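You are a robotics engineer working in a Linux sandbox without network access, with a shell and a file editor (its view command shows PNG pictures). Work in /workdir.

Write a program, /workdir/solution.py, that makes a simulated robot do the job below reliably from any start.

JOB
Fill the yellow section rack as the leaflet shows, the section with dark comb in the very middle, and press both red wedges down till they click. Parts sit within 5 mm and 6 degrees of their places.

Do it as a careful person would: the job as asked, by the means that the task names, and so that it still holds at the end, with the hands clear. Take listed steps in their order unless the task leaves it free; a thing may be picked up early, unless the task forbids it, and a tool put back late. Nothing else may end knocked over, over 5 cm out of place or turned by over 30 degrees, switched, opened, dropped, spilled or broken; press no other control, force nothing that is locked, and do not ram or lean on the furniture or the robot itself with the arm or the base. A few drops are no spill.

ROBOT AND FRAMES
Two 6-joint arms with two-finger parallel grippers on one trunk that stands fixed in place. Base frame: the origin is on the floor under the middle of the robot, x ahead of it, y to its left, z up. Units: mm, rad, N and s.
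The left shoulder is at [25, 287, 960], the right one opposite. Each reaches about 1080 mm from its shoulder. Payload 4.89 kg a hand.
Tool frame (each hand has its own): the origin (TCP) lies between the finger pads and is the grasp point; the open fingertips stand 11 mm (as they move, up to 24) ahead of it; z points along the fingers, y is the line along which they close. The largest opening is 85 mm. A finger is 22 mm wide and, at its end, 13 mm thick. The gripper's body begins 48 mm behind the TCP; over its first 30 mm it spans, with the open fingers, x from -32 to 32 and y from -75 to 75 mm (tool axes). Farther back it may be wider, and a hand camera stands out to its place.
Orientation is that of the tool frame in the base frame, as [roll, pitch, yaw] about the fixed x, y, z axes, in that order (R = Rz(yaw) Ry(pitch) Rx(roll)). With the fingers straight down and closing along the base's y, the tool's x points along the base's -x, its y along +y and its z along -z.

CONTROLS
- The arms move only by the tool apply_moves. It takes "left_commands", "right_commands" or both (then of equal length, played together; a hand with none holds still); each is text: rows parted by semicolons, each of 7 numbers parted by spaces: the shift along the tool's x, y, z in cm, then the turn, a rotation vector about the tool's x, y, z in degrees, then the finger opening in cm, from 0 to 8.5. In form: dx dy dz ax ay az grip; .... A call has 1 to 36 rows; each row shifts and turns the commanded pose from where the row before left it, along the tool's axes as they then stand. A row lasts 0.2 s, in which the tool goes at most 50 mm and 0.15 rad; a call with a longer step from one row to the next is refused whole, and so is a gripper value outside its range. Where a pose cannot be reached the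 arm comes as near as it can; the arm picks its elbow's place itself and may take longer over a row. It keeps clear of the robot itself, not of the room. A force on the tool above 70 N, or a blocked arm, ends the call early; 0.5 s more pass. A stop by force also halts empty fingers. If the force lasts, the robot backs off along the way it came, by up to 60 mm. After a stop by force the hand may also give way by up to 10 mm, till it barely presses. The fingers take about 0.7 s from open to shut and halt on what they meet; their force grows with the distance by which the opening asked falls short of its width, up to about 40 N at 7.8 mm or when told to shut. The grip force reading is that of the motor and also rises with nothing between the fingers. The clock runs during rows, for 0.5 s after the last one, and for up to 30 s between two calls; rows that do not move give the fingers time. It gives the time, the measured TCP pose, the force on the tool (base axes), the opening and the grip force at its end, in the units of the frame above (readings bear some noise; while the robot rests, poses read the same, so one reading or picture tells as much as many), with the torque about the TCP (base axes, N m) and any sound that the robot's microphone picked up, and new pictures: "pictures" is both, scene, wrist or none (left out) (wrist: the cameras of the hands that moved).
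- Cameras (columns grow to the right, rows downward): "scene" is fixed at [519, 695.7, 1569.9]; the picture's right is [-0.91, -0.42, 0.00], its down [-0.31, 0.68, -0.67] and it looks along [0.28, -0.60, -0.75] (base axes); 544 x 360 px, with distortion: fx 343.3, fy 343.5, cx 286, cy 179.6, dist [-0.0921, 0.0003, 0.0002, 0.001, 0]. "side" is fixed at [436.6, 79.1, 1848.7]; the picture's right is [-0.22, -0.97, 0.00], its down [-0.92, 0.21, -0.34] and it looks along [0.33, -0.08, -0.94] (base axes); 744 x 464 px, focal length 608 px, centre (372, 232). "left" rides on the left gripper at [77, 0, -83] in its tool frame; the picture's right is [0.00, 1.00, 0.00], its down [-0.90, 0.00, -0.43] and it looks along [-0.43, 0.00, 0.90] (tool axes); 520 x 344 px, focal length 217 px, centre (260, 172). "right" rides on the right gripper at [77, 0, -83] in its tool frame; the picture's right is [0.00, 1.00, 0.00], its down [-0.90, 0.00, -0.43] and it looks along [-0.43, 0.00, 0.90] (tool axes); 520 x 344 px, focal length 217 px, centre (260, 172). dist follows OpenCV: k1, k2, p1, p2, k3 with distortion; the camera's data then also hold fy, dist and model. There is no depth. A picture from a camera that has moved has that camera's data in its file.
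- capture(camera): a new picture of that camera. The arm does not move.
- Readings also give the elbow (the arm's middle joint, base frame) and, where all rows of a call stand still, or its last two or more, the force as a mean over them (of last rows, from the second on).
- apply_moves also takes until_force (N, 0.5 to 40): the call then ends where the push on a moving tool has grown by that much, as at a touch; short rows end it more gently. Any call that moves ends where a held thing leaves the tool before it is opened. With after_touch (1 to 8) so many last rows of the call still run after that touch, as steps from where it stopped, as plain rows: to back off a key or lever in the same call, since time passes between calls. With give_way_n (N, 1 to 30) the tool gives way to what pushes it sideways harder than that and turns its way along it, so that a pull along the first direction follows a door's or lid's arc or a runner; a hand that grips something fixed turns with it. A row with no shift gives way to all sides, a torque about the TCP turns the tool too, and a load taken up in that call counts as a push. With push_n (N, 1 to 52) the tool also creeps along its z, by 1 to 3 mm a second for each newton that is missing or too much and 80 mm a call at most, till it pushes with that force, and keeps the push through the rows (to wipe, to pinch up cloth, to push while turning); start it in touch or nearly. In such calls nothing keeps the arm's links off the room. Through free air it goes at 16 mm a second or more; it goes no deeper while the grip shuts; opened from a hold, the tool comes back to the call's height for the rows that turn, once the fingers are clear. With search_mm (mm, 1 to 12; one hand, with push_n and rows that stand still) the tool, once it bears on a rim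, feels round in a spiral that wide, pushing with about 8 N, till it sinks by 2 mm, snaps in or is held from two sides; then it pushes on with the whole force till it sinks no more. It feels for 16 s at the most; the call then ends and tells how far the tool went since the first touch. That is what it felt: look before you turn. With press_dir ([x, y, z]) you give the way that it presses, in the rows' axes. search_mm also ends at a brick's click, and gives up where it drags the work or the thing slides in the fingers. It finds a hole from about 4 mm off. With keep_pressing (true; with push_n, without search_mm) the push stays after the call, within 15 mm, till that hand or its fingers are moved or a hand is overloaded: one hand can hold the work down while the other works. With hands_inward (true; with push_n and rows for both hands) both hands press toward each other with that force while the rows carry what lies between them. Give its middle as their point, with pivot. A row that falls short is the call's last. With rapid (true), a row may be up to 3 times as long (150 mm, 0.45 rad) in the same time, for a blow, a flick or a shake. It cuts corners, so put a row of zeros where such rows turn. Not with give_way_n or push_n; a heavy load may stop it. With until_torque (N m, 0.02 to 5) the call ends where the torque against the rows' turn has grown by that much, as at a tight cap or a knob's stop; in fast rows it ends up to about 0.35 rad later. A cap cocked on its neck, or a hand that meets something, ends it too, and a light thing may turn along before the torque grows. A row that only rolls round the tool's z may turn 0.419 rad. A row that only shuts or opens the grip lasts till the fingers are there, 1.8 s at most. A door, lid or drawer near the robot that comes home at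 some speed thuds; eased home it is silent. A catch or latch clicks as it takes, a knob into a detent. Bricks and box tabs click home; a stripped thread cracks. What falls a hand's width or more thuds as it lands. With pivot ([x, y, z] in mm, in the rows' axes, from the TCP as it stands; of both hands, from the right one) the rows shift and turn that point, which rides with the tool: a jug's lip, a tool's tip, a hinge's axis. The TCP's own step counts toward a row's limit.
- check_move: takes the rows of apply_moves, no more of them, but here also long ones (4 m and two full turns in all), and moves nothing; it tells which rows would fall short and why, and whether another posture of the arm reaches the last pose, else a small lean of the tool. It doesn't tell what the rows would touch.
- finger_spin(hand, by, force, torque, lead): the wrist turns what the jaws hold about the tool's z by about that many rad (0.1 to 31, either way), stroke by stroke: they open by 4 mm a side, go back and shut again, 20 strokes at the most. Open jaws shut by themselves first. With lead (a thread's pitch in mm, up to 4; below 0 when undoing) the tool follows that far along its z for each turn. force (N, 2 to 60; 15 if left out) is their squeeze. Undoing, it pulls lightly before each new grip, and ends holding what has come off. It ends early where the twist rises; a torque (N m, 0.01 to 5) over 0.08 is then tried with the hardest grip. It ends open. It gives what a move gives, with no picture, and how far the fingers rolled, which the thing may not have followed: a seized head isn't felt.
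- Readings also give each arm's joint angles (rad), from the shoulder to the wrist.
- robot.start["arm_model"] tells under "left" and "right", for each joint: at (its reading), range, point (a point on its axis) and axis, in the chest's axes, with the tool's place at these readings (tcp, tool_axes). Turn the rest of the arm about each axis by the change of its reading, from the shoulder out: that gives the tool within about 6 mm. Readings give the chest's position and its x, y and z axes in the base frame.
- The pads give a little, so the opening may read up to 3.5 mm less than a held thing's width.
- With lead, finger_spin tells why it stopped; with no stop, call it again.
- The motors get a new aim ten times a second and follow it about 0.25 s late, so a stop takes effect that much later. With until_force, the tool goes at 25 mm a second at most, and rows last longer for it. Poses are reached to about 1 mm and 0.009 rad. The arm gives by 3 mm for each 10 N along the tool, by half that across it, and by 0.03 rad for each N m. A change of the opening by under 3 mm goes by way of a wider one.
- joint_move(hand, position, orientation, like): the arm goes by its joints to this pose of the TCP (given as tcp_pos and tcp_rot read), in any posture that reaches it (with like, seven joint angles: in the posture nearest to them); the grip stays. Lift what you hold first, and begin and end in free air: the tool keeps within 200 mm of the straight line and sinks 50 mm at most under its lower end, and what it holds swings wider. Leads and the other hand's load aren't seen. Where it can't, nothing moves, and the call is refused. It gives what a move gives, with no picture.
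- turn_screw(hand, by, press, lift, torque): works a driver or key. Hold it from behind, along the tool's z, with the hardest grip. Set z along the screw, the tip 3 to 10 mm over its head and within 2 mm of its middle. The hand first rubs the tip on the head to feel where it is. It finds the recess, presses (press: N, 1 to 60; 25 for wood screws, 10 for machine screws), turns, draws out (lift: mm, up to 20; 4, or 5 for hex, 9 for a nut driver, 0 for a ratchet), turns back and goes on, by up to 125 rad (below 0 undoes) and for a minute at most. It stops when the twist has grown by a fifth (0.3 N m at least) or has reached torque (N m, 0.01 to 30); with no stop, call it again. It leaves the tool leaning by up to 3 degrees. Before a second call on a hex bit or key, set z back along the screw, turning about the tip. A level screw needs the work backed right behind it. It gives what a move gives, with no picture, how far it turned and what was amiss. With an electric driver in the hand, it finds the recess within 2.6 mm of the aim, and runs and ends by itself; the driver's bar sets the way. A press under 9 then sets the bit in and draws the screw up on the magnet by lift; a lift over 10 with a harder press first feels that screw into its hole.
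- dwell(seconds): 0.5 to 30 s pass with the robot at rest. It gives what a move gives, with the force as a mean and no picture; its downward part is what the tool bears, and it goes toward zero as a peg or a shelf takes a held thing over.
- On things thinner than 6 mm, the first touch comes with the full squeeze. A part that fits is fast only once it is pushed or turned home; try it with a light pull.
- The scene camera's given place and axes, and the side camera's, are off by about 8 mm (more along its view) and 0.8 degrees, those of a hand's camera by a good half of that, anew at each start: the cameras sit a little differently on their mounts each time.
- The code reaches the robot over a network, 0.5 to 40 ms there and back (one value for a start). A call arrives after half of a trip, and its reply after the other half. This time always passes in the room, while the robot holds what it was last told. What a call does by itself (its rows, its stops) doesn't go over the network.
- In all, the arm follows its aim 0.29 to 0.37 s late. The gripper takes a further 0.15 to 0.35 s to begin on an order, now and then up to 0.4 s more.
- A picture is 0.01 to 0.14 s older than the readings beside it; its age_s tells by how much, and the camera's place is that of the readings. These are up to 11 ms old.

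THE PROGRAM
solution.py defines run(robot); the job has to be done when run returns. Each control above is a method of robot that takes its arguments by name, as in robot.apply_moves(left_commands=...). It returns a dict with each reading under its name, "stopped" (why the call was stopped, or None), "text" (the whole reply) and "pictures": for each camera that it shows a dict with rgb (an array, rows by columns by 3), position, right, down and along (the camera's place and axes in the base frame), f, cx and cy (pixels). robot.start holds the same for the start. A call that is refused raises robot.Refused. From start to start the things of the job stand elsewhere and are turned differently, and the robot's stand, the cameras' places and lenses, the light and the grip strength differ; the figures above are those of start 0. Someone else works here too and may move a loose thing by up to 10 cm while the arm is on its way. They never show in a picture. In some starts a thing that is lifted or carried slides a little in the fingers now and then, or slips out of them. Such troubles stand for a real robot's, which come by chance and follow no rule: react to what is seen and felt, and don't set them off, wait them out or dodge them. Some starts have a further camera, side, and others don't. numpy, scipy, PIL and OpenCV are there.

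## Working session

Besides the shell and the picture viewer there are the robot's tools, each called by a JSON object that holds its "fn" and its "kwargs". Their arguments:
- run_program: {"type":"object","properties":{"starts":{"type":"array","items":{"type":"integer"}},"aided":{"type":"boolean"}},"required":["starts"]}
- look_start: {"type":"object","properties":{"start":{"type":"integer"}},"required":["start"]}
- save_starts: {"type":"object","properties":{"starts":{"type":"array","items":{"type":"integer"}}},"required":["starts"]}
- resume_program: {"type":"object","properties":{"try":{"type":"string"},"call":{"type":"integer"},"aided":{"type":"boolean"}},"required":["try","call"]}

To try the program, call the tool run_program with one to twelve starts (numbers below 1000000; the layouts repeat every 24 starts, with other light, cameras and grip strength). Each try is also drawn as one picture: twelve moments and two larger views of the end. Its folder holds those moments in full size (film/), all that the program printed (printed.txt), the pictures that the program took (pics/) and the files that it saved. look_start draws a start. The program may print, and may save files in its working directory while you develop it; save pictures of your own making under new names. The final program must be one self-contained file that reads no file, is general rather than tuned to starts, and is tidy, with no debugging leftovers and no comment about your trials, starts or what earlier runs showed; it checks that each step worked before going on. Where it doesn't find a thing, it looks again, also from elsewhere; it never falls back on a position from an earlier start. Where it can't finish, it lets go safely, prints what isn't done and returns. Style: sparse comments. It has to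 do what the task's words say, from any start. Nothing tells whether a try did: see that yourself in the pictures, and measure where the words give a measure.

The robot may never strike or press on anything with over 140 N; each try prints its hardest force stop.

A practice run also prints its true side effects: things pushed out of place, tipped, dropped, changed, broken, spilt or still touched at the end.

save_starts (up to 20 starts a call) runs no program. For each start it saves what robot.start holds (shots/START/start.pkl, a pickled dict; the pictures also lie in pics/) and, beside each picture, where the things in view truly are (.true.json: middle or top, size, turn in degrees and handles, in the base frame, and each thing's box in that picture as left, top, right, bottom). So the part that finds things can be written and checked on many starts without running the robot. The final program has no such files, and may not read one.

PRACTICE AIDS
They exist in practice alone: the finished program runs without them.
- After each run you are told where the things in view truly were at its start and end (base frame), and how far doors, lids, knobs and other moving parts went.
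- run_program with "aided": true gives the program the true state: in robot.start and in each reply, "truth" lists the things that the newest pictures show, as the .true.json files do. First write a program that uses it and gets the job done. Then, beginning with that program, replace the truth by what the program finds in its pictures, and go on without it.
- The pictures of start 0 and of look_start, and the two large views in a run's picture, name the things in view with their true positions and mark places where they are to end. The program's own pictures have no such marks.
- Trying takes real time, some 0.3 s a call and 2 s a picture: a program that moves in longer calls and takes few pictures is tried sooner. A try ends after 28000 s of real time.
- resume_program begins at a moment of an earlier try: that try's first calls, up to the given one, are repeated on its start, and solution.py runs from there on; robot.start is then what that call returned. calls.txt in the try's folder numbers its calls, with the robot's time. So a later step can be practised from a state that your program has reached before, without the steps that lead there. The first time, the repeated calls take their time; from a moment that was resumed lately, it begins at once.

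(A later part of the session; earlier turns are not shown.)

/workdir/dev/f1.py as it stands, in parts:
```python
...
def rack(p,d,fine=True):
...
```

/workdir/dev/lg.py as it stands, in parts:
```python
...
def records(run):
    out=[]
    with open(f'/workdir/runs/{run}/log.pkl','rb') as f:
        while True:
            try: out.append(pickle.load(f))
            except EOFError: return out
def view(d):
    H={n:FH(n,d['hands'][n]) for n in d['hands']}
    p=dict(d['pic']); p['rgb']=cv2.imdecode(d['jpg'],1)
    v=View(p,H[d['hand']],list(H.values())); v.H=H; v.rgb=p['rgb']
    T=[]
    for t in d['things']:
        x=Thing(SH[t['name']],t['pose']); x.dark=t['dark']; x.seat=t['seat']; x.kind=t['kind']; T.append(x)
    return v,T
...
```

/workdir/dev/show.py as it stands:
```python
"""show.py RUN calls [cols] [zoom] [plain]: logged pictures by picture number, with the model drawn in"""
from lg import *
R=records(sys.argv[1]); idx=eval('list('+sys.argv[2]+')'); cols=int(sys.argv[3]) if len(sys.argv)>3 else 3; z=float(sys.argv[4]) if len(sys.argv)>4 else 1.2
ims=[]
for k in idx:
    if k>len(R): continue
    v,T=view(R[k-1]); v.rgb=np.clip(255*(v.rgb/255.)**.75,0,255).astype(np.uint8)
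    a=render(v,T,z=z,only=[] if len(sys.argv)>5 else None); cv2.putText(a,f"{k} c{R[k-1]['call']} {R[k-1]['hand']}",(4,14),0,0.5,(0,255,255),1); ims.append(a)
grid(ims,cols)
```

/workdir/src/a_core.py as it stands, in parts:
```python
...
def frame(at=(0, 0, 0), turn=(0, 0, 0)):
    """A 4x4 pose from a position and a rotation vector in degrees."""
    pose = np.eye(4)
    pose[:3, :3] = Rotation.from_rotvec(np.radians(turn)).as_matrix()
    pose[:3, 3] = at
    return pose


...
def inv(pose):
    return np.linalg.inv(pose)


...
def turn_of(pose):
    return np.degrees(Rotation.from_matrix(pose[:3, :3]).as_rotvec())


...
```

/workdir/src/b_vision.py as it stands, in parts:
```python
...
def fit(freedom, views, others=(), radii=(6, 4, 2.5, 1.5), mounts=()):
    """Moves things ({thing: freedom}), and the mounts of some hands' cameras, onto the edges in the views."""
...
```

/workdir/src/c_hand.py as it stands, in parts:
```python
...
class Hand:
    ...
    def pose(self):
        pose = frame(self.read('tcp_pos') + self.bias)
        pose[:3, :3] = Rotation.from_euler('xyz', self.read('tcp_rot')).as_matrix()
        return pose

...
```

```bash
cd /workdir; ls; ls runs | tail -20; ls runs/016_start2 runs/016_start2/film; nproc; free -g; grep -v '^   \[' runs/016_start2/printed.txt | grep -v '^\.$' | cut -c1-220 | head -220
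```

```text
build.sh
dev
ov.py
pics
runs
shots
solution.py
src
start0
v
013_start12
013_start15
013_start17
013_start22
013_start27
013_start4
013_start7
013_start9
014_start0
014_start12
014_start9
015_start0
016_start10
016_start11
016_start2
016_start3
016_start5
016_start6
016_start8
016_start9
runs/016_start2:
calls.txt
film
film.png
log.pkl
pics
printed.txt
solution.py

runs/016_start2/film:
00_0s.png
01_30s.png
02_81s.png
03_107s.png
04_158s.png
05_201s.png
06_279s.png
07_346s.png
08_480s.png
09_598s.png
10_776s.png
11_840s.png
2
               total        used        free      shared  buff/cache   available
Mem:               3           0           3           0           0           3
Swap:              0           0           0
calibrated right <rack [707.0, 17.6, 838.0][-0.0, 0.0, -0.66] sup=0.97/1793> [1.0, -0.2, -3.2][0.24, 0.16, 0.57]
candidates section [0.96, 0.95, 0.95, 0.93, 0.87, 0.59, 0.55, 0.52, 0.52, 0.51, 0.48, 0.48, 0.46, 0.45]
confirm 7 <section [961.3, -273.8, 848.0][0.0, 0.0, 1.94] sup=0.89/617>
confirm 7 <section [655.9, -241.4, 848.0][0.0, 0.0, -3.66] sup=0.83/681>
confirm 7 <section [830.9, -255.5, 848.0][0.0, 0.0, 11.65] sup=0.94/546>
confirm 7 <section [733.5, -230.7, 848.0][0.0, 0.0, 4.71] sup=0.94/629>
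confirm 7 <section [781.0, -416.0, 848.0][0.0, 0.0, 13.29] sup=0.93/429>
calibrated left <rack [707.8, 18.4, 838.0][0.0, 0.0, -0.62] sup=0.99/1998> [0.1, 1.3, 2.1][0.31, -0.13, 0.29]
candidates section [0.97, 0.97, 0.96, 0.95, 0.95, 0.94, 0.93, 0.93, 0.87, 0.57, 0.55, 0.54, 0.51, 0.48]
confirm 14 <section [746.8, 285.5, 848.0][0.0, 0.0, -2.7] sup=0.96/573>
confirm 14 <section [842.3, 328.8, 848.0][0.0, 0.0, 0.5] sup=0.88/511>
confirm 14 <section [664.8, 290.2, 848.0][0.0, 0.0, -0.39] sup=0.96/566>
confirm 14 <section [953.7, 273.1, 848.0][0.0, 0.0, 0.09] sup=0.82/735>
candidates follower board [0.96, 0.8, 0.64, 0.5, 0.41, 0.41]
confirm 14 <follower board [874.8, 32.3, 836.0][0.0, 0.0, -3.75] sup=0.87/1982>
candidates separator [0.79, 0.51, 0.46, 0.35, 0.26, 0.26, 0.26]
confirm 14 <separator [910.7, 30.4, 835.0][0.0, 0.0, -3.8] sup=0.82/1587>
confirm 14 <separator [946.2, 37.5, 835.0][0.0, 0.0, -3.76] sup=0.63/1241>
candidates wedge [0.95, 0.94, 0.64, 0.63, 0.63, 0.62, 0.62]
confirm 14 <wedge [637.8, 434.1, 842.0][0.0, 0.0, -5.05] sup=0.56/344>
confirm 14 <wedge [693.6, 429.0, 842.0][0.0, 0.0, -5.11] sup=0.58/489>
shades [63.2 46.3 54.8 48.5 24.2 48.  60.5 45.3 59.8]
grasp left <section [664.8, 290.2, 848.0][0.0, 0.0, -0.39] sup=0.96/566> 101.4 [-0.  0. 12.] 0.0
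confirm 1 <section [664.8, 290.2, 848.0][0.0, 0.0, -0.32] sup=0.94/128>
confirm 1 <rack [707.9, 18.3, 838.0][0.0, 0.0, -0.59] sup=0.90/218>
hold [(0.96)] [-0.6, 0.1, -0.2][-0.1, -0.69, -0.12]
confirm 1 <rack [707.7, 18.4, 838.0][0.0, 0.0, -0.63] sup=0.89/303>
placed <section [774.3, 126.9, 855.3][-0.42, -0.45, -0.67] sup=0.97/113> [65.4, 109.2, 17.3][-0.42, -0.45, -0.05] [-0.2, 0.1, -0.7][-0.42, -0.45, -0.05]
grasp left <section [746.8, 285.5, 848.0][0.0, 0.0, -2.7] sup=0.96/573> 57.9 [-0.  0. 12.] 0.0
confirm 1 <section [746.5, 285.5, 848.0][0.0, 0.0, -2.59] sup=0.99/128>
confirm 1 <rack [707.8, 18.3, 838.0][0.0, 0.0, -0.63] sup=0.97/256>
hold [(0.88)] [-0.4, 0.2, -0.4][-0.22, -0.32, 0.23]
confirm 1 <rack [707.8, 18.4, 838.0][0.0, 0.0, -0.66] sup=0.98/284>
placed <section [771.8, 18.3, 855.5][0.01, -0.04, -0.53] sup=0.97/109> [64.0, 0.6, 17.5][0.01, -0.04, 0.12] [-1.6, -0.2, -0.5][0.01, -0.04, 0.12]
grasp right <section [655.9, -241.4, 848.0][0.0, 0.0, -3.66] sup=0.83/681> 89.9 [ 0.  0. 12.] 0.0
confirm 1 <section [656.7, -240.8, 848.0][0.0, 0.0, -3.64] sup=0.96/135>
confirm 1 <rack [707.7, 18.0, 838.0][0.0, 0.0, -0.68] sup=0.93/218>
hold [(0.84)] [-1.0, 0.1, 0.2][-0.32, 0.14, 0.11]
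confirm 1 <rack [707.8, 18.3, 838.0][0.0, 0.0, -0.74] sup=0.94/307>
placed <section [772.3, -91.3, 854.7][0.92, 0.3, -0.63] sup=1.00/114> [65.8, -108.8, 16.7][0.91, 0.31, 0.11] [0.2, -0.3, -1.3][0.91, 0.31, 0.11]
grasp left <separator [910.7, 30.4, 835.0][0.0, 0.0, -3.8] sup=0.82/1587> 13.7 [ 0. 46.  8.] 15.0
confirm 1 <separator [911.1, 30.4, 835.0][0.0, 0.0, -3.79] sup=1.00/191>
confirm 2 <rack [707.7, 18.4, 838.0][0.0, 0.0, -0.68] sup=0.95/637>
hold [(0.92)] [0.2, -0.2, -1.3][0.02, -0.07, -0.01]
feel -0.05 [  38.93 -168.87    1.57]
feel -0.0 [  38.73 -169.07   -0.23]
feel 0.04 [  38.73 -169.07   -2.23]
feel -0.14 [  38.93 -168.87   -3.13]
feel -0.12 [  38.73 -168.97   -5.03]
feel -0.19 [ 38.73 168.5    2.18]
feel 0.1 [3.8200e+01 1.6929e+02 8.0000e-02]
feel 0.07 [ 38.4  169.29  -1.92]
feel -0.04 [ 38.39 169.39  -3.32]
feel -0.0 [ 38.62 169.2   -4.92]
confirm 2 <rack [707.7, 18.4, 838.0][0.0, 0.0, -0.65] sup=0.96/598>
placed <separator [747.0, 18.0, 836.5][-0.06, -0.49, -0.68] sup=0.77/402> [39.3, 0.0, -1.5][-0.06, -0.49, -0.03] [0.4, 0.0, -0.5][-0.06, -0.49, -0.03]
grasp right <section [733.5, -230.7, 848.0][0.0, 0.0, 4.71] sup=0.94/629> 134.3 [ 0.  0. 12.] 0.0
confirm 1 <section [734.2, -230.1, 848.0][0.0, 0.0, 4.65] sup=0.97/136>
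confirm 1 <rack [708.0, 18.2, 838.0][0.0, 0.0, -0.69] sup=0.89/237>
hold [(0.92)] [-0.9, 0.1, 0.1][-0.11, -0.79, 0.04]
confirm 1 <rack [707.8, 18.2, 838.0][0.0, 0.0, -0.59] sup=0.93/215>
placed <section [720.5, -91.3, 855.3][1.16, -0.15, -0.78] sup=0.99/103> [13.8, -109.3, 17.3][1.16, -0.14, -0.2] [0.7, -0.2, -0.7][1.16, -0.14, -0.2]
grasp right <section* [781.0, -416.0, 848.0][0.0, 0.0, 13.29] sup=0.93/429> 82.6 [ 0.  0. 12.] 0.0
confirm 1 <section* [781.7, -415.2, 848.0][0.0, 0.0, 13.19] sup=0.98/132>
confirm 1 <rack [708.2, 18.1, 838.0][0.0, 0.0, -0.7] sup=0.93/249>
hold [(0.91)] [-0.5, -0.3, -0.3][-0.07, -0.56, -0.17]
confirm 1 <rack [707.9, 18.5, 838.0][0.0, 0.0, -0.68] sup=1.00/211>
placed <section* [721.2, 17.9, 855.4][0.24, -0.09, -0.69] sup=0.98/107> [13.4, -0.4, 17.4][0.24, -0.09, -0.0] [0.3, 0.5, -0.6][0.24, -0.09, -0.0]
grasp left <section [842.3, 328.8, 848.0][0.0, 0.0, 0.5] sup=0.88/511> 122.9 [-0.  0. 12.] 0.0
confirm 1 <section [842.0, 328.8, 848.0][0.0, 0.0, 0.61] sup=0.99/127>
confirm 1 <rack [707.9, 18.3, 838.0][0.0, 0.0, -0.59] sup=0.92/233>
hold [(0.98)] [-0.4, 0.1, 0.0][-0.04, -0.32, -0.06]
confirm 1 <rack [708.0, 18.9, 838.0][0.0, 0.0, -0.58] sup=0.96/217>
placed <section [722.3, 126.8, 855.5][0.14, -0.03, -0.38] sup=1.00/107> [13.2, 108.0, 17.5][0.14, -0.03, 0.2] [0.1, -0.5, -0.5][0.14, -0.03, 0.2]
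grasp right <separator [946.2, 37.5, 835.0][0.0, 0.0, -3.76] sup=0.63/1241> 13.1 [  0. -46.   4.] 40.0
confirm 1 <separator [946.3, 46.7, 835.0][0.0, 0.0, -3.62] sup=0.91/227>
grasp right <separator [946.3, 46.7, 835.0][0.0, 0.0, -3.62] sup=0.91/227> 13.3 [  0. -56.   4.] 40.0
confirm 1 <separator [945.5, 28.9, 835.0][0.0, 0.0, -3.52] sup=0.91/211>
candidates separator [0.58, 0.37, 0.28, 0.26, 0.24]
confirm 1 <separator [945.5, 28.9, 835.0][0.0, 0.0, -3.52] sup=0.91/211>
grasp right <separator [945.5, 28.9, 835.0][0.0, 0.0, -3.52] sup=0.91/211> 15.5 [  0. -46.   4.] 40.0
confirm 1 <separator [945.2, 28.4, 835.0][0.0, 0.0, -3.68] sup=0.95/215>
confirm 2 <rack [707.9, 18.5, 838.0][0.0, 0.0, -0.58] sup=0.95/583>
hold [(0.95)] [0.1, -0.9, -0.4][-0.17, -0.08, -0.0]
feel 0.28 [-13.66 169.1    1.81]
feel 0.1 [-13.66 169.2   -0.19]
feel 0.28 [-13.66 169.3   -1.39]
feel 0.23 [-13.26 168.71  -3.19]
feel 0.1 [-13.46 168.61  -4.89]
feel 0.11 [ -13.65 -167.59    1.56]
feel -0.19 [ -14.28 -168.      0.26]
feel 1.63 [ -13.88 -168.06   -0.86]
feel -0.2 [ -12.94 -167.39   -1.54]
feel -0.09 [ -12.74 -167.38   -2.94]
feel -0.18 [ -12.94 -167.49   -4.94]
confirm 2 <rack [707.8, 18.6, 838.0][0.0, 0.0, -0.58] sup=0.96/584>
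placed <separator [694.7, 18.7, 836.6][-0.12, -0.55, -0.63] sup=0.92/381> [-13.1, 0.0, -1.4][-0.12, -0.56, -0.05] [0.4, 0.0, -0.4][-0.12, -0.56, -0.05]
grasp left <section [953.7, 273.1, 848.0][0.0, 0.0, 0.09] sup=0.82/735> 14.1 [-0.  5. 11.] 12.0
confirm 1 <section [953.9, 273.0, 848.0][0.0, 0.0, 0.06] sup=1.00/171>
confirm 1 <rack [708.1, 18.6, 838.0][0.0, 0.0, -0.55] sup=0.98/186>
hold [(0.99)] [-0.2, 0.1, -0.3][-0.17, -0.1, 0.07]
confirm 1 <rack [708.0, 18.6, 838.0][0.0, 0.0, -0.63] sup=0.95/336>
placed <section [670.7, 127.6, 855.6][-0.24, -0.31, -0.54] sup=0.98/118> [-38.6, 108.5, 17.6][-0.24, -0.31, 0.09] [0.8, -0.6, -0.4][-0.24, -0.31, 0.09]
grasp right <section [830.9, -255.5, 848.0][0.0, 0.0, 11.65] sup=0.94/546> 121.8 [ 0.  0. 12.] 0.0
confirm 1 <section [831.9, -255.0, 848.0][0.0, 0.0, 11.52] sup=0.95/130>
confirm 1 <rack [707.9, 18.0, 838.0][0.0, 0.0, -0.73] sup=0.91/202>
hold [(0.92)] [-1.0, 0.1, 0.0][-0.35, -0.65, -0.13]
confirm 1 <rack [708.1, 18.2, 838.0][0.0, 0.0, -0.71] sup=0.89/180>
placed <section [668.5, 19.1, 854.7][0.03, 0.13, -0.48] sup=0.94/126> [-39.6, 0.3, 16.7][0.03, 0.13, 0.23] [-0.2, 0.2, -1.3][0.03, 0.13, 0.23]
grasp right <section [961.3, -273.8, 848.0][0.0, 0.0, 1.94] sup=0.89/617> 8.7 [ 0. -9. 10.] 24.0
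confirm 1 <section [962.3, -272.6, 848.0][0.0, 0.0, 1.57] sup=1.00/189>
confirm 1 <rack [707.6, 18.1, 838.0][0.0, 0.0, -0.62] sup=0.84/220>
hold [(0.97)] [-0.8, -0.6, 0.1][0.0, -0.77, 0.04]
confirm 1 <rack [708.1, 18.2, 838.0][0.0, 0.0, -0.76] sup=0.92/301>
placed <section [667.5, -90.5, 855.5][-0.15, -0.05, -0.4] sup=0.98/114> [-39.2, -109.2, 17.5][-0.15, -0.05, 0.36] [0.2, -0.6, -0.5][-0.15, -0.05, 0.36]
grasp left <follower board [874.8, 32.3, 836.0][0.0, 0.0, -3.75] sup=0.87/1982> 45.3 [ 0. 36. 10.] 15.0
confirm 1 <follower board [872.6, 32.5, 836.0][0.0, 0.0, -4.02] sup=1.00/110>
confirm 2 <rack [707.6, 18.2, 838.0][0.0, 0.0, -0.7] sup=0.86/478>
hold [(0.85)] [0.1, 0.9, -0.8][-0.03, -0.05, -0.02]
feel 0.18 [ -70.98 -161.14    2.73]
feel 0.02 [ -70.88 -161.04    0.83]
feel 0.04 [-7.0780e+01 -1.6104e+02  3.0000e-02]
feel 0.05 [ -70.88 -161.14   -1.47]
feel -0.04 [ -71.29 -160.25   -3.47]
feel 0.25 [ -70.68 -161.24   -4.97]
feel -0.05 [-7.0190e+01  1.6219e+02 -1.0000e-02]
feel -0.04 [-71.01 161.58  -1.64]
feel -0.19 [-70.98 161.78  -3.21]
feel -0.2 [-70.58 161.49  -4.41]
confirm 2 <rack [707.9, 18.2, 838.0][0.0, 0.0, -0.7] sup=0.87/478>
placed <follower board [638.1, 19.5, 837.2][-0.01, -0.1, -0.22] sup=0.98/307> [-69.8, 0.4, -0.8][-0.01, -0.1, 0.47] [0.5, 0.4, -0.8][-0.01, -0.1, 0.47]
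grasp left <wedge [637.8, 434.1, 842.0][0.0, 0.0, -5.05] sup=0.56/344> 217.6 [-0. -0.  3.] 0.0
confirm 1 <wedge [637.6, 433.7, 842.0][0.0, 0.0, -5.72] sup=0.59/177>
confirm 1 <rack [707.9, 18.3, 838.0][0.0, 0.0, -0.69] sup=0.96/248>
hold [(0.93)] [0.8, -0.4, -1.3][0.14, 0.24, 0.4]
W [-83.5  86.1  91.7] [ 0.21 -0.07 -0.17] 
W [-83.5  86.2  84.9] [ 0.13 -0.08 -0.35] 
W [-83.7  86.3  77. ] [ 0.3  -1.38 -0.2 ] 
W [-83.7  85.6  68.9] [ 1.77 -2.98  1.59] 
W [-83.6  85.7  60.6] [ 2.07 -3.12  1.69] 
W [-83.4  85.5  53. ] [ 1.61 -3.18  1.4 ] 
W [-83.2  85.4  44.8] [ 0.63 -3.16  1.22] 
W [-83.3  85.6  41.4] [ 1.36 -3.21  1.47] 
W [-83.4  85.6  39.1] [ 1.46 -3.14  0.94] 
W [-83.4  85.1  36.3] [ 1.56 -3.5   1.28] 
W [-83.3  85.4  32.7] [ 1.86 -3.41  1.63] 
W [-83.6  85.2  29.9] [ 2.32 -3.42  1.63] 
W [-83.4  85.4  26.7] [ 2.51 -3.61  1.4 ] 
W [-83.2  85.   25. ] [ 1.05 -1.64  3.33] snap
W [-83.3  85.   25. ] [ 0.07 -3.05  9.12] snap
W [-83.3  85.1  25. ] [ 1.76 -2.42  0.05] snap
W [-83.3  85.1  25. ] [ 0.55 -2.63  6.47] snap
W [-83.4  85.1  25. ] [-1.75 -1.77 13.47] snap
W [-83.3  85.1  24.6] [-2.4  -1.   18.83] snap
confirm 1 <rack [707.2, 18.7, 838.0][0.0, 0.0, -0.67] sup=0.93/192>
placed <wedge [625.6, 104.4, 861.8][-0.18, 0.42, -0.76] sup=0.82/101> [-82.6, 84.7, 23.8][-0.18, 0.42, -0.1] [1.0, -0.3, -0.7][-0.18, 0.42, -0.1]
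P [-83.6  85.1  26.7] [ 0.27 -0.07 -0.28] snap
P [-83.8  84.8  25.8] [-0.2   0.02  2.57] snap
P [-83.8  84.8  25.8] [-1.07  0.35  7.02] snap
P [-83.9  84.8  25.7] [-0.28 -1.29 11.01] snap
P [-83.8  84.8  25.7] [-3.74  1.59 17.9 ] snap
P [-83.8  84.8  25.7] [-6.35  1.18 20.38] snap
P [-83.9  84.8  25.7] [-5.3   2.37 24.34] snap
P [-83.9  84.8  25.6] [-5.62  2.7  28.7 ] snap
P [-84.   84.7  25.6] [-7.08  2.94 33.02] snap
P [-83.9  84.5  25.6] [-8.03  3.6  37.46] snap
P [-83.8  84.4  25.6] [-8.8   3.81 41.01] snap
P [-83.9  84.3  25.6] [-7.98  1.81 45.43] snap
P [-83.7  84.3  25.6] [-11.44   1.16  50.02] snap
confirm 1 <rack [707.2, 18.5, 838.0][0.0, 0.0, -0.68] sup=0.98/214>
placed <wedge [625.5, 104.2, 862.2][0.51, 1.92, -1.21] sup=1.00/103> [-82.7, 84.7, 24.2][0.5, 1.92, -0.53] [0.9, -0.3, -0.3][0.5, 1.92, -0.53]
grasp left <wedge [693.6, 429.0, 842.0][0.0, 0.0, -5.11] sup=0.58/489> 129.6 [-0. -0.  3.] 0.0
confirm 1 <wedge [693.2, 428.8, 842.0][0.0, 0.0, -5.75] sup=0.62/176>
confirm 1 <rack [707.4, 19.0, 838.0][0.0, 0.0, -0.71] sup=0.87/239>
hold [(0.67), (0.84)] [0.7, 0.1, -1.3][0.0, 0.05, 0.25]
W [-83.2 -84.3  91.8] [ 0.06  0.25 -0.3 ] snap
W [-83.4 -83.5  84.4] [ 0.17 -0.03  0.06] snap
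W [-83.1 -84.5  76.2] [-0.16  0.11 -0.28] snap
W [-83.  -84.3  68.1] [ 0.9  -1.18  0.2 ] snap
W [-83.  -84.5  60.1] [ 0.96 -1.03  0.55] snap
W [-83.  -84.5  51.6] [ 0.49 -1.04 -0.13] snap
W [-83.  -84.7  43.7] [ 0.24 -0.2  -0.4 ] snap
W [-82.7 -84.8  41.7] [ 0.25 -0.19 -0.29] snap
W [-83.  -84.6  38.6] [-0.02 -0.02 -0.44] snap
W [-82.9 -84.7  34.7] [ 0.2  -0.09 -0.28] snap
W [-83.3 -84.7  32.5] [ 1.82 -1.89  0.52] snap
W [-83.5 -84.9  29.9] [ 3.65 -1.53  1.03] snap
W [-83.1 -84.8  26.3] [ 0.99 -0.35 -0.29] snap
W [-83.2 -84.9  24.9] [ 1.91 -2.75  0.14] snapsnap
W [-83.2 -84.9  24.9] [ 0.72 -2.83  6.2 ] snapsnap
W [-83.2 -84.8  24.9] [ 0.38 -0.11  0.24] snapsnap
W [-83.2 -84.8  24.9] [-1.18  0.83  6.  ] snapsnap
W [-83.2 -84.8  24.8] [-2.7   2.03 12.36] snapsnap
W [-83.3 -84.9  24.8] [-2.19  0.45 17.65] snapsnap
confirm 1 <rack [707.2, 19.1, 838.0][0.0, 0.0, -0.8] sup=0.86/180>
placed <wedge [624.0, -65.0, 862.1][-0.04, 1.29, -0.37] sup=0.80/107> [-82.0, -85.3, 24.1][-0.05, 1.29, 0.43] [1.6, -0.3, -0.7][-0.05, 1.29, 0.43]
P [-84.4 -85.8  26.5] [-0.09 -0.1  -0.27] snapsnap
P [-84.6 -85.5  25.9] [-0.31 -0.47  4.39] snapsnap
P [-84.2 -85.5  25.7] [-0.91  0.44  8.43] snapsnap
P [-83.6 -85.4  25.5] [-1.01  1.08 10.32] snapsnap
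P [-83.4 -85.3  25.5] [-0.09  2.55 14.28] snapsnap
P [-83.3 -85.3  25.5] [-1.42  2.9  17.95] snapsnap
P [-83.3 -85.4  25.5] [-2.02  3.61 22.13] snapsnap
P [-83.4 -85.4  25.5] [-3.22  4.19 26.38] snapsnap
P [-83.4 -85.4  25.4] [-3.88  4.99 30.03] snapsnap
P [-83.4 -85.6  25.4] [-6.86  4.76 34.13] snapsnap
P [-83.6 -86.   25.6] [-8.51  4.2  38.17] snapsnap
P [-84.3 -87.   25.7] [-9.28  4.73 42.02] snapsnap
P [-84.4 -87.5  25.7] [-10.21   2.69  45.82] snapsnap
P [-84.4 -87.5  25.6] [-10.99   3.05  49.47] snapsnap
P [-84.4 -87.5  25.5] [-9.88  1.32 53.24] snapsnap
confirm 1 <rack [707.0, 19.0, 838.0][0.0, 0.0, -0.87] sup=0.90/197>
placed <wedge [624.1, -65.4, 861.7][0.27, 1.11, -0.73] sup=0.83/100> [-81.6, -85.7, 23.7][0.26, 1.11, 0.14] [2.0, -0.7, -0.8][0.26, 1.11, 0.14]
```

View /workdir/start0/pics/000_side.png

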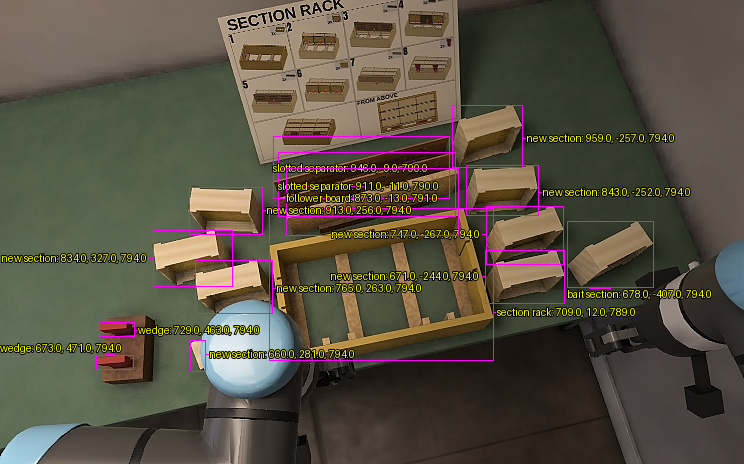

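View /workdir/runs/016_start2/film.png

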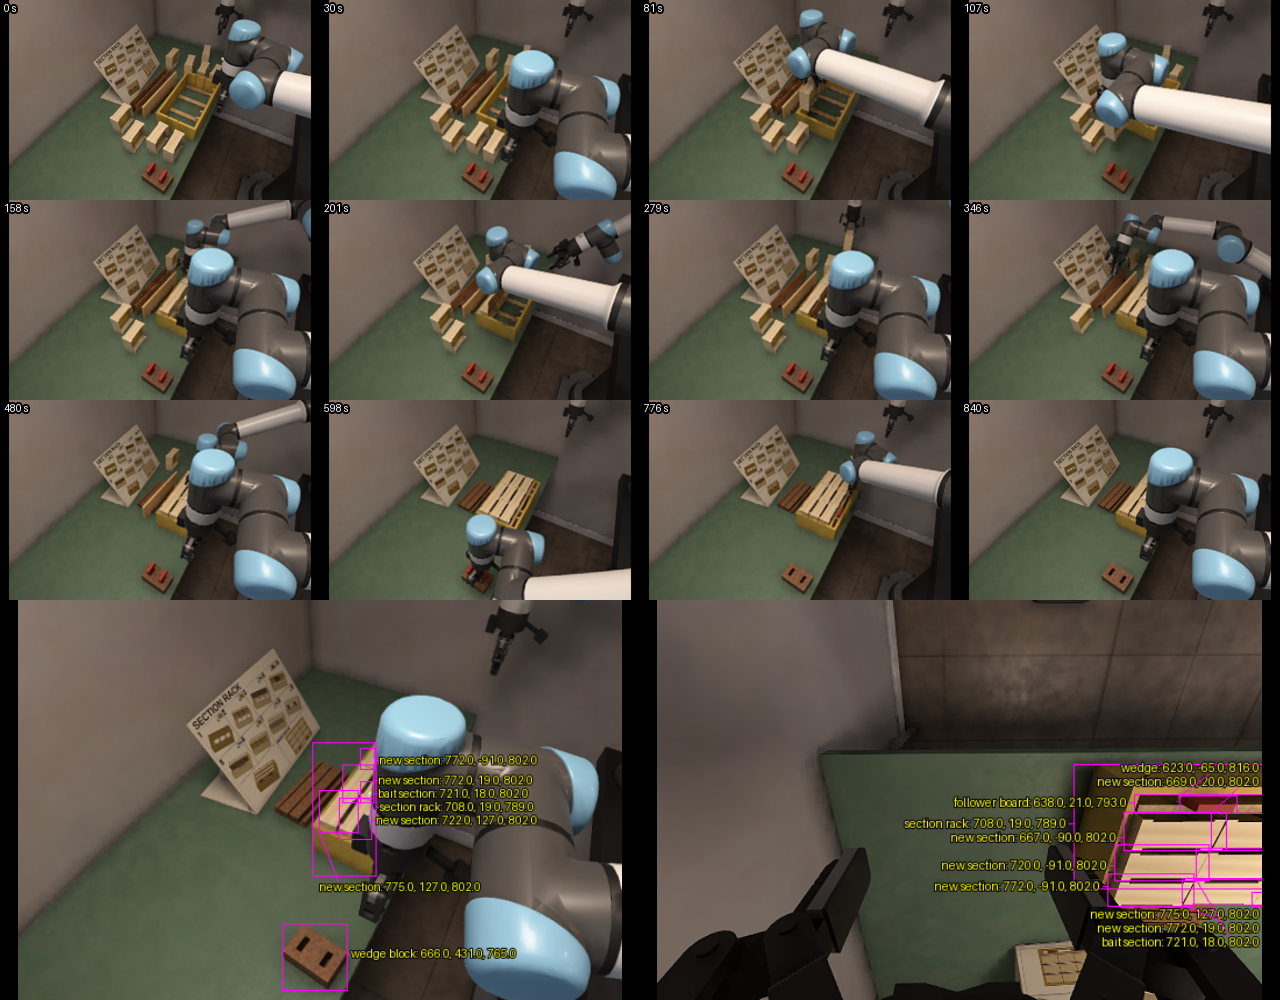

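```bash
cd /workdir; for s in 3 6 10 11; do echo == $s; grep -v '^\.$' runs/016_start$s/printed.txt | grep -v '^   \[' | grep -v '^confirm\|^candid' | cut -c1-200 | tail -32; done
```

```text
== 3
calibrated right <rack [722.8, 8.2, 838.0][-0.0, -0.0, 1.05] sup=0.98/1685> [-0.9, 5.3, 1.9][-0.19, 0.03, 0.06]
calibrated left <rack [721.5, 8.4, 838.0][-0.0, -0.0, 0.97] sup=0.98/1911> [-1.5, 2.1, 4.6][-0.33, 0.07, -0.02]
shades [40.2 16.1 47.7 45.8 46.1 37.1 39.6 55.3 63.2]
grasp left <section [658.9, 281.6, 848.0][0.0, 0.0, -5.83] sup=0.97/593> 89.2 [-0.  0. 12.] 0.0
hold [(1.0)] [0.3, 0.0, -0.1][-0.01, 0.01, 0.0]
placed <section [784.7, 119.1, 855.1][-0.63, -0.1, 0.92] sup=0.95/110> [65.1, 109.1, 17.1][-0.63, -0.1, -0.05] [-0.5, 0.0, -0.9][-0.63, -0.1, -0.05]
grasp left <section [750.6, 277.9, 848.0][0.0, 0.0, 2.34] sup=0.94/581> 43.0 [-0.  0. 12.] 0.0
hold [(0.95)] [-0.0, 0.2, -0.3][-0.19, 0.21, 0.07]
placed <section [786.9, 9.8, 855.2][-0.76, 0.06, 0.63] sup=0.97/109> [65.4, 0.1, 17.2][-0.76, 0.07, -0.35] [-0.2, -0.6, -0.8][-0.76, 0.07, -0.35]
grasp right <section [662.7, -241.7, 848.0][0.0, 0.0, 9.42] sup=0.94/597> 78.7 [ 0.  0. 12.] 0.0
hold [(0.9)] [1.1, -0.0, -0.2][-0.23, 0.49, -0.01]
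placed <section [789.2, -99.4, 854.8][0.8, 0.11, 1.02] sup=0.98/110> [65.7, -109.2, 16.8][0.8, 0.1, 0.0] [0.1, -0.6, -1.2][0.8, 0.1, 0.0]
grasp right <separator [922.9, 39.4, 835.0][0.0, 0.0, -10.59] sup=0.87/1500> 16.8 [ -0. -48.   8.] 20.0
hold [(0.89)] [0.2, 0.6, -3.2][-2.7, -0.08, 0.02]
hold [(0.9)] [0.1, -0.2, 1.1][1.83, -0.04, 0.02]
hold [(0.95)] [0.1, -0.2, 1.2][1.22, -0.05, 0.02]
hold [(0.91)] [0.1, -0.6, 1.0][1.84, -0.04, 0.02]
TROUBLE the separator does not go into its place
trouble while holding
== 6
hold [(1.0)] [-0.2, 0.2, 0.1][-0.09, -0.36, -0.15]
placed <section [805.1, 111.5, 854.5][-0.77, -1.14, -4.18] sup=1.00/116> [65.7, 108.9, 16.5][-0.73, -1.17, -0.03] [0.1, -0.2, -1.5][-0.73, -1.17, -0.03]
grasp left <section [739.9, 269.6, 848.0][0.0, 0.0, -10.5] sup=0.97/614> 31.2 [-0.  0. 12.] 0.0
hold [(0.89)] [-0.4, -0.3, -0.4][-0.27, -0.04, -0.16]
placed <section [797.2, 3.7, 854.5][-0.46, 0.22, -3.87] sup=0.97/104> [65.0, 0.6, 16.5][-0.46, 0.2, 0.23] [-0.6, 0.1, -1.5][-0.46, 0.2, 0.23]
grasp right <section [644.9, -290.2, 848.0][0.0, 0.0, -0.28] sup=0.94/546> 80.2 [ 0.  0. 12.] 0.0
hold [(0.91)] [-0.8, 0.1, 0.2][-0.07, -0.48, 0.18]
placed <section [789.7, -105.6, 854.9][0.67, 0.02, -4.43] sup=1.00/111> [65.5, -108.9, 16.9][0.67, 0.05, -0.37] [-0.1, -0.4, -1.1][0.67, 0.05, -0.37]
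grasp left <separator [927.9, -5.9, 835.0][0.0, 0.0, 3.06] sup=0.88/1564> 13.6 [ 0. 40.  7.] 25.0
hold [(0.96)] [0.1, -0.5, 0.1][0.09, -0.05, -0.02]
feel 0.07 [  39.29 -168.14    1.79]
feel 0.02 [  39.29 -168.14    0.69]
feel 0.01 [  39.09 -168.25   -0.51]
feel -0.07 [  38.89 -168.34   -1.81]
feel 0.01 [  39.2  -168.35   -3.41]
feel 0.01 [  39.31 -168.44   -5.41]
feel -0.15 [ 38.11 168.43   1.55]
feel -0.2 [ 38.23 168.04   0.85]
feel -0.16 [ 38.53 168.16  -0.95]
feel -0.17 [ 38.63 168.07  -2.35]
feel -0.2 [ 38.14 167.93  -4.25]
placed <separator [771.1, 5.0, 837.2][-0.07, -0.11, -4.03] sup=0.84/414> [39.1, 0.0, -0.8][-0.07, -0.11, 0.05] [0.2, 0.0, 0.2][-0.07, -0.11, 0.05]
grasp right <section [730.9, -278.7, 848.0][0.0, 0.0, 2.06] sup=0.99/479> 123.9 [ 0.  0. 12.] 0.0
hold [(0.95)] [-0.8, -0.3, -0.3][0.36, -0.56, -0.13]
placed <section [737.5, -103.8, 854.0][-1.02, 0.13, -3.63] sup=0.62/107> [13.4, -110.6, 16.0][-1.03, 0.09, 0.41] [0.3, -1.5, -2.0][-1.03, 0.09, 0.41]
grasp right <section* [715.3, -420.3, 848.0][0.0, 0.0, -15.9] sup=0.96/423> 70.2 [ 0.  0. 12.] 0.0
hold [(0.98)] [-1.0, -0.1, -0.4][0.38, -0.66, -0.15]
hold [(0.97)] [0.2, 0.3, 0.3][-0.76, 0.07, 0.01]
hold [(0.98)] [-0.2, 0.1, -0.0][-0.27, 0.16, -0.07]
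hold [(0.96)] [0.1, 0.0, -0.1][-0.18, 0.01, -0.0]
TROUBLE a section does not go into its place
trouble while holding
== 10
hold [(0.93)] [-0.8, 0.0, 0.7][-0.03, -0.41, -0.1]
placed <section [737.6, -75.2, 855.8][0.9, -0.04, -0.74] sup=0.98/109> [12.6, -108.9, 17.8][0.9, -0.03, 0.01] [-0.5, 0.2, -0.2][0.9, -0.03, 0.01]
grasp right <section* [760.1, -425.4, 848.0][0.0, 0.0, -32.06] sup=0.95/412> 48.7 [ 0.  2. 12.] 4.0
hold [(0.96)] [-0.9, 0.2, 0.2][0.23, -0.51, -0.16]
placed <section* [739.8, 34.2, 855.7][0.8, -0.13, -0.5] sup=1.00/104> [13.1, 0.3, 17.7][0.8, -0.13, 0.29] [-0.0, 0.8, -0.3][0.8, -0.13, 0.29]
grasp left <section [841.6, 334.3, 848.0][0.0, 0.0, 4.69] sup=0.89/592> 124.2 [-0.  0. 12.] 0.0
hold [(0.99)] [-0.2, 0.3, -0.4][-0.06, 0.22, -0.01]
placed <section [741.9, 142.0, 855.1][0.39, 0.22, -1.02] sup=1.00/119> [13.6, 108.3, 17.1][0.39, 0.22, -0.18] [0.5, -0.3, -0.9][0.39, 0.22, -0.18]
grasp right <separator [951.3, 14.3, 835.0][0.0, 0.0, -10.71] sup=0.86/1264> 16.9 [  0. -42.   6.] 30.0
grasp right <separator [942.3, -17.4, 835.0][0.0, 0.0, -10.59] sup=0.94/176> 12.6 [ -0. -38.   8.] 20.0
hold [(0.72), (0.73), (0.73), (0.64), (0.28), (0.73), (0.64), (0.72), (0.72), (0.67), (0.14), (0.2), (0.18), (0.27), (0.27), (0.29)] [0.1, 8.8, -0.3][-0.03, -0.06, -0.01]
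hold [(0.72), (0.72), (0.73), (0.73), (0.38), (0.73), (0.65), (0.72), (0.95)] [0.0, 23.8, -0.4][-0.02, -0.06, -0.02]
hold [(0.93)] [0.0, -0.2, 0.2][0.05, -0.06, -0.02]
feel 0.13 [-13.78 168.49   0.94]
feel -0.06 [-13.97 168.09  -0.76]
feel -0.05 [-13.87 168.09  -1.86]
feel -0.05 [-13.25 166.5   -3.86]
feel 0.08 [ -13.65 -167.68    2.22]
feel 0.16 [ -13.65 -167.58    0.32]
feel 0.05 [ -13.85 -167.58   -1.48]
feel 0.33 [ -13.59 -167.78   -3.78]
placed <separator [713.4, 33.7, 836.9][-0.03, -1.37, -0.86] sup=0.95/344> [-13.1, -0.0, -1.1][-0.02, -1.37, -0.02] [0.5, -0.0, -0.1][-0.02, -1.37, -0.02]
grasp left <section [961.6, 292.4, 848.0][0.0, 0.0, -17.98] sup=0.77/816> 13.6 [-0. -6. 11.] 16.0
hold [(0.97)] [0.0, -0.1, -2.9][0.61, 0.06, -0.22]
placed <section [686.8, 138.5, 858.9][2.5, 0.15, -1.18] sup=1.00/119> [-41.1, 104.0, 20.9][2.5, 0.17, -0.32] [-1.7, -5.1, 2.9][2.5, 0.17, -0.32]
grasp right <section [841.1, -264.9, 848.0][0.0, 0.0, -3.97] sup=0.93/606> 99.5 [ 0.  0. 12.] 0.0
hold [(0.93)] [-0.6, 0.4, -0.1][-0.22, -0.65, -0.08]
placed <section [686.9, 34.6, 856.3][0.04, 0.3, -0.88] sup=0.96/111> [-39.5, 0.1, 18.3][0.04, 0.3, -0.05] [-0.1, 0.1, 0.3][0.04, 0.3, -0.05]
grasp right <section [930.4, -270.7, 848.0][0.0, 0.0, 6.32] sup=0.88/585> 28.3 [ 0.  0. 12.] 0.0
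hold [0.0, 0.0, 0.0, (0.25), 0.0, 0.0, (0.25)] [-0.2, 4.5, -1.5][16.75, 0.71, 0.04]
TROUBLE the held section cannot be made out
trouble while holding
== 11
grasp right <section [628.1, -244.4, 848.0][0.0, 0.0, 2.17] sup=0.91/685> 91.3 [ 0.  0. 12.] 0.0
hold [(0.95)] [-1.0, -0.3, 0.3][-0.09, -0.07, -0.02]
placed <section [776.8, -105.0, 855.1][0.54, -0.2, 0.19] sup=0.99/115> [65.2, -109.0, 17.1][0.54, -0.2, -0.34] [-0.4, -0.7, -0.9][0.54, -0.2, -0.34]
grasp right <separator [939.0, 20.8, 835.0][0.0, 0.0, -10.13] sup=0.90/1454> 14.2 [ -0. -40.   7.] 25.0
hold [(0.92)] [0.1, 1.3, -0.3][-0.14, -0.06, 0.01]
feel 0.47 [ 38.88 168.23   1.62]
feel 0.85 [ 38.53 168.53   0.82]
feel 0.55 [ 39.43 168.12  -0.29]
feel 1.0 [ 39.52 167.92  -2.19]
feel 0.61 [ 40.29 167.81  -2.6 ]
feel 0.42 [ 39.33 167.71  -2.82]
feel 0.75 [ 39.23 168.22  -4.09]
feel 0.58 [ 38.43 168.02  -4.3 ]
feel -0.06 [  38.3  -168.1     1.15]
feel -0.35 [  39.19 -168.42   -0.81]
feel -0.47 [  39.09 -168.62   -2.41]
feel -0.6 [  39.08 -169.72   -3.21]
feel -0.61 [  39.29 -168.82   -4.41]
placed <separator [751.9, 5.4, 840.6][0.21, 0.02, -0.31] sup=0.45/419> [41.5, 1.5, 2.6][0.21, 0.02, -0.89] [2.6, 1.5, 3.6][0.21, 0.02, -0.89]
grasp right <section [726.8, -258.8, 848.0][0.0, 0.0, 3.24] sup=0.92/630> 136.0 [ 0.  0. 12.] 0.0
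hold [(0.93)] [-1.1, 0.1, 0.2][0.16, -0.26, -0.13]
placed <section [725.2, -105.8, 855.4][0.85, 0.39, 0.43] sup=0.99/111> [13.8, -109.3, 17.4][0.85, 0.39, -0.09] [0.7, -0.2, -0.6][0.85, 0.39, -0.09]
grasp right <section* [744.1, -414.1, 848.0][0.0, 0.0, 26.49] sup=0.92/467> 88.1 [ 0.  0. 12.] 0.0
hold [(0.92)] [-1.1, -0.2, 0.3][0.09, -0.41, -0.17]
placed <section* [730.8, 5.0, 857.5][1.29, -1.58, -3.61] sup=0.47/120> [11.5, 1.8, 19.5][1.28, -1.59, -4.63] [-1.6, 2.8, 1.5][1.28, -1.59, -4.63]
grasp left <section [846.0, 309.0, 848.0][0.0, 0.0, 3.15] sup=0.96/483> 116.8 [-0.  0. 12.] 0.0
hold [(0.61), (0.62), (0.38), (0.95)] [-0.3, -0.1, -4.8][6.48, -3.07, -0.26]
hold [(0.92)] [0.7, -0.2, 1.6][7.1, -1.21, -0.22]
hold [(0.87)] [-0.2, 0.4, 0.4][6.46, 0.23, -0.43]
hold [(0.91)] [-0.2, -0.6, 0.8][6.59, 0.09, -0.7]
TROUBLE the section does not keep its place over the rack
trouble while holding
```

```bash
cd /workdir; awk '/grasp right <section \[730.9/,/^placed/' runs/016_start6/printed.txt | cut -c1-190; echo; awk '/grasp left <section \[961.6/,/^placed/' runs/016_start10/printed.txt | cut -c1-190; cat runs/016_start6/calls.txt | sed -n 1,5p
```

```text
grasp right <section [730.9, -278.7, 848.0][0.0, 0.0, 2.06] sup=0.99/479> 123.9 [ 0.  0. 12.] 0.0
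   [149 l t=239.6 n=14  p=[560.6, 380.3, 1051.0] r=[-0.09, 0.11, 0.02] F=[0.2, -0.4, -0.5] M=[0.03, 0.0, 0.0] w=12.0  ]
   [150 r t=243.0 n=14  p=[730.5, -278.9, 916.9] r=[-0.16, 0.2, 92.17] F=[-0.3, -0.5, -0.6] M=[0.02, -0.01, 0.01] w=53.0  ]
   [151 picture 29 right]
confirm 1 <section [731.7, -279.1, 848.0][0.0, 0.0, 2.05] sup=0.98/127>
   [152 r t=244.8 n=5  p=[731.8, -279.0, 878.4] r=[-0.16, 0.11, 92.11] F=[0.3, -0.4, -0.7] M=[0.02, -0.02, -0.01] w=53.0  ]
   [153 r t=246.8 n=7 5 p=[731.5, -278.8, 859.9] r=[-0.16, 0.11, 92.11] F=[0.2, -0.1, 0.3] M=[0.03, 0.0, -0.03] w=53.0  ]
   [154 r t=249.1 n=2  p=[731.5, -278.9, 860.0] r=[-0.16, 0.11, 92.11] F=[0.3, -0.5, 0.2] M=[0.03, -0.01, -0.03] w=42.8  ]
   [155 r t=250.9 n=6  p=[732.0, -278.9, 883.4] r=[-0.16, 0.11, 92.11] F=[-0.4, -0.3, 0.0] M=[0.02, -0.02, -0.01] w=42.8  ]
   [156 r t=252.9 n=7  p=[732.0, -278.7, 990.8] r=[-0.16, 0.11, 92.11] F=[-0.6, 0.5, -0.1] M=[0.02, -0.01, 0.01] w=42.8  ]
   [157 r t=255.0 n=7  p=[732.9, -102.1, 990.0] r=[0.05, -0.39, 86.21] F=[-0.9, 0.1, 0.7] M=[0.0, -0.01, -0.01] w=42.8  ]
   [158 picture 30 right]
confirm 1 <rack [732.2, 7.6, 838.0][0.0, 0.0, -4.09] sup=0.88/232>
hold [(0.95)] [-0.8, -0.3, -0.3][0.36, -0.56, -0.13]
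   [159 r t=256.2 n=2  p=[735.5, -98.2, 982.6] r=[-0.16, 0.88, 85.8] F=[-0.4, -0.6, -0.6] M=[0.02, -0.01, -0.03] w=42.8  ]
   [160 r t=257.1 n=1  p=[734.5, -96.1, 982.7] r=[-0.16, 0.88, 85.8] F=[0.0, -0.2, 0.6] M=[-0.03, 0.01, -0.02] w=42.8  ]
   [161 r t=262.9 n=26 3 p=[733.1, -97.3, 880.8] r=[-0.16, 0.88, 85.8] F=[0.1, 0.2, -0.6] M=[0.0, 0.04, 0.01] w=42.8  ]
   [162 r t=264.3 n=4  p=[738.8, -101.4, 880.8] r=[-0.16, 0.88, 85.8] F=[-0.3, 0.3, 0.0] M=[0.04, 0.02, -0.01] w=42.8  ]
   [163 r t=265.1 n=1  p=[738.8, -101.3, 879.8] r=[-0.16, 0.88, 85.8] F=[0.9, 0.9, -0.2] M=[0.0, 0.0, 0.01] w=42.8  ]
   [164 r t=265.9 n=1  p=[737.8, -101.3, 879.6] r=[-0.16, 0.88, 85.8] F=[-0.4, 0.2, -1.0] M=[0.05, 0.03, -0.02] w=42.8  ]
   [165 r t=266.8 n=1  p=[737.9, -101.2, 880.6] r=[-0.16, 0.88, 85.8] F=[0.6, 0.1, 0.3] M=[0.0, -0.01, 0.0] w=42.8  ]
   [166 r t=268.0 n=2  p=[737.9, -101.2, 880.7] r=[-0.16, 0.88, 85.8] F=[-0.5, 0.5, 0.2] M=[-0.01, -0.03, -0.01] w=51.4  ]
   [167 r t=269.4 n=4  p=[738.3, -101.8, 935.4] r=[-0.16, 0.88, 85.8] F=[0.5, 0.2, 0.9] M=[-0.02, -0.03, -0.01] w=51.4  ]
   [168 picture 31 right]
confirm 1 <rack [731.9, 7.4, 838.0][0.0, 0.0, -4.04] sup=0.96/212>
placed <section [737.5, -103.8, 854.0][-1.02, 0.13, -3.63] sup=0.62/107> [13.4, -110.6, 16.0][-1.03, 0.09, 0.41] [0.3, -1.5, -2.0][-1.03, 0.09, 0.41]

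grasp left <section [961.6, 292.4, 848.0][0.0, 0.0, -17.98] sup=0.77/816> 13.6 [-0. -6. 11.] 16.0
   [250 r t=412.3 n=15  p=[559.6, -381.1, 1049.1] r=[0.21, 0.23, -0.21] F=[-0.2, 0.3, 0.4] M=[-0.02, -0.01, 0.03] w=11.9  ]
   [251 l t=416.4 n=17  p=[959.8, 287.0, 915.8] r=[16.06, 10.32, -106.83] F=[-1.3, -0.1, -0.1] M=[-0.02, 0.01, 0.02] w=53.1  ]
   [252 picture 48 left]
confirm 1 <section [962.1, 292.3, 848.0][0.0, 0.0, -18.25] sup=0.99/103>
   [253 l t=418.2 n=5  p=[959.7, 287.0, 877.0] r=[15.77, 10.88, -107.42] F=[1.2, 0.2, -0.4] M=[-0.04, -0.01, -0.02] w=53.1  ]
   [254 l t=419.1 n=1  p=[959.7, 286.5, 876.7] r=[14.43, 11.03, -107.56] F=[0.7, -0.4, 0.1] M=[0.01, -0.04, 0.0] w=53.1  ]
   [255 l t=420.0 n=1  p=[959.8, 286.2, 877.0] r=[15.27, 10.9, -107.53] F=[0.8, 0.3, 0.2] M=[0.01, -0.01, -0.02] w=53.1  ]
   [256 l t=421.9 n=6 5 p=[960.3, 284.9, 858.7] r=[15.27, 10.9, -107.53] F=[-0.4, -0.2, 0.0] M=[-0.03, -0.02, -0.04] w=53.1  ]
   [257 l t=422.7 n=1  p=[960.8, 286.8, 858.8] r=[15.27, 10.9, -107.53] F=[0.2, -0.2, 0.7] M=[0.01, 0.0, 0.01] w=53.1  ]
   [258 l t=424.9 n=2  p=[960.8, 286.8, 859.0] r=[15.27, 10.9, -107.53] F=[0.1, -0.3, 0.3] M=[0.02, 0.02, -0.02] w=42.7  ]
   [259 l t=426.8 n=6  p=[960.4, 288.4, 882.8] r=[15.27, 10.9, -107.53] F=[-0.5, 0.5, -1.4] M=[0.02, -0.04, 0.0] w=42.7  ]
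   [260 l t=429.1 n=8  p=[951.8, 289.6, 989.5] r=[17.9, 6.93, -106.83] F=[-0.2, 0.3, -0.5] M=[-0.04, 0.02, -0.03] w=42.7  ]
   [261 l t=432.2 n=12  p=[684.4, 138.1, 988.0] r=[13.0, 12.79, -90.39] F=[0.0, -0.5, -0.3] M=[-0.02, 0.0, 0.0] w=42.7  ]
   [262 picture 49 left]
confirm 1 <rack [726.7, 34.0, 838.0][0.0, 0.0, -0.93] sup=0.94/137>
hold [(0.97)] [0.0, -0.1, -2.9][0.61, 0.06, -0.22]
   [263 l t=433.5 n=2  p=[686.2, 134.4, 984.8] r=[12.03, 11.76, -90.06] F=[-0.3, 0.2, 0.4] M=[-0.01, 0.0, 0.03] w=42.7  ]
   [264 l t=439.4 n=26 3 p=[687.3, 135.2, 882.8] r=[12.07, 11.8, -90.05] F=[0.6, -0.2, 0.0] M=[0.0, -0.01, -0.01] w=42.7  ]
   [265 l t=440.6 n=3  p=[689.4, 137.7, 882.6] r=[12.07, 11.8, -90.05] F=[0.3, -0.1, -0.1] M=[0.02, -0.01, 0.0] w=42.7  ]
   [266 l t=441.5 n=1  p=[688.8, 139.0, 881.5] r=[12.16, 11.71, -90.07] F=[-0.6, -0.5, -0.1] M=[0.04, -0.03, -0.03] w=42.7  ]
   [267 l t=443.0 n=2  p=[688.8, 138.9, 881.5] r=[12.16, 11.71, -90.07] F=[0.7, 0.7, -0.4] M=[-0.01, 0.04, 0.02] w=51.4  ]
   [268 l t=444.5 n=4  p=[687.9, 139.1, 935.9] r=[12.12, 11.67, -90.07] F=[-0.9, 0.8, -1.4] M=[0.0, 0.0, -0.05] w=51.4  ]
   [269 picture 50 left]
confirm 1 <rack [726.3, 33.9, 838.0][0.0, 0.0, -0.86] sup=0.97/181>
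placed <section [686.8, 138.5, 858.9][2.5, 0.15, -1.18] sup=1.00/119> [-41.1, 104.0, 20.9][2.5, 0.17, -0.32] [-1.7, -5.1, 2.9][2.5, 0.17, -0.32]
1 2.1 s apply_moves
2 3.5 s apply_moves
3 3.5 s capture
4 8.1 s apply_moves
5 8.1 s capture
```

```bash
cd /workdir/dev; cat > t5.py <<'E'
from lg import *
R=records('016_start6'); v,T=view(R[30]); rack=T[0]; s=[t for t in T if t.kind=='placed'][-1]
p0=s.pose.copy()
for dy in (0,5,10):
  for a in (0,-4,4):
    s.pose=p0@frame((0,dy,0),(a,0,0)); fit({s:(3,3,3,2,2,3)},[v],T)
    L=inv(rack.pose)@s.pose; print(dy,a,round(s.support,2),np.round(L[:3,3],1),np.round(turn_of(L),1))
E
python3 t5.py; python3 show.py 016_start6 "[30,31,33,34]" 2 1.6
```

```text
0 0 0.62 [  13.2 -110.7   16. ] [-1.   0.1  0.5]
0 -4 0.68 [  13.3 -111.1   16.1] [-4.   0.7  0.3]
0 4 0.64 [  13.2 -110.3   16. ] [2.6 0.  0.4]
5 0 0.99 [ 13.2 -98.9  17. ] [ 0.5 -0.1  0.4]
5 -4 0.99 [ 13.2 -98.9  17. ] [ 0.4 -0.1  0.4]
5 4 1.0 [ 13.2 -99.   17. ] [ 0.5 -0.1  0.4]
10 0 0.99 [ 13.2 -98.9  16.9] [ 0.4 -0.1  0.4]
10 -4 0.99 [ 13.2 -98.9  16.9] [0.4 0.  0.4]
10 4 0.99 [ 13.2 -98.9  16.9] [ 0.5 -0.1  0.4]
```

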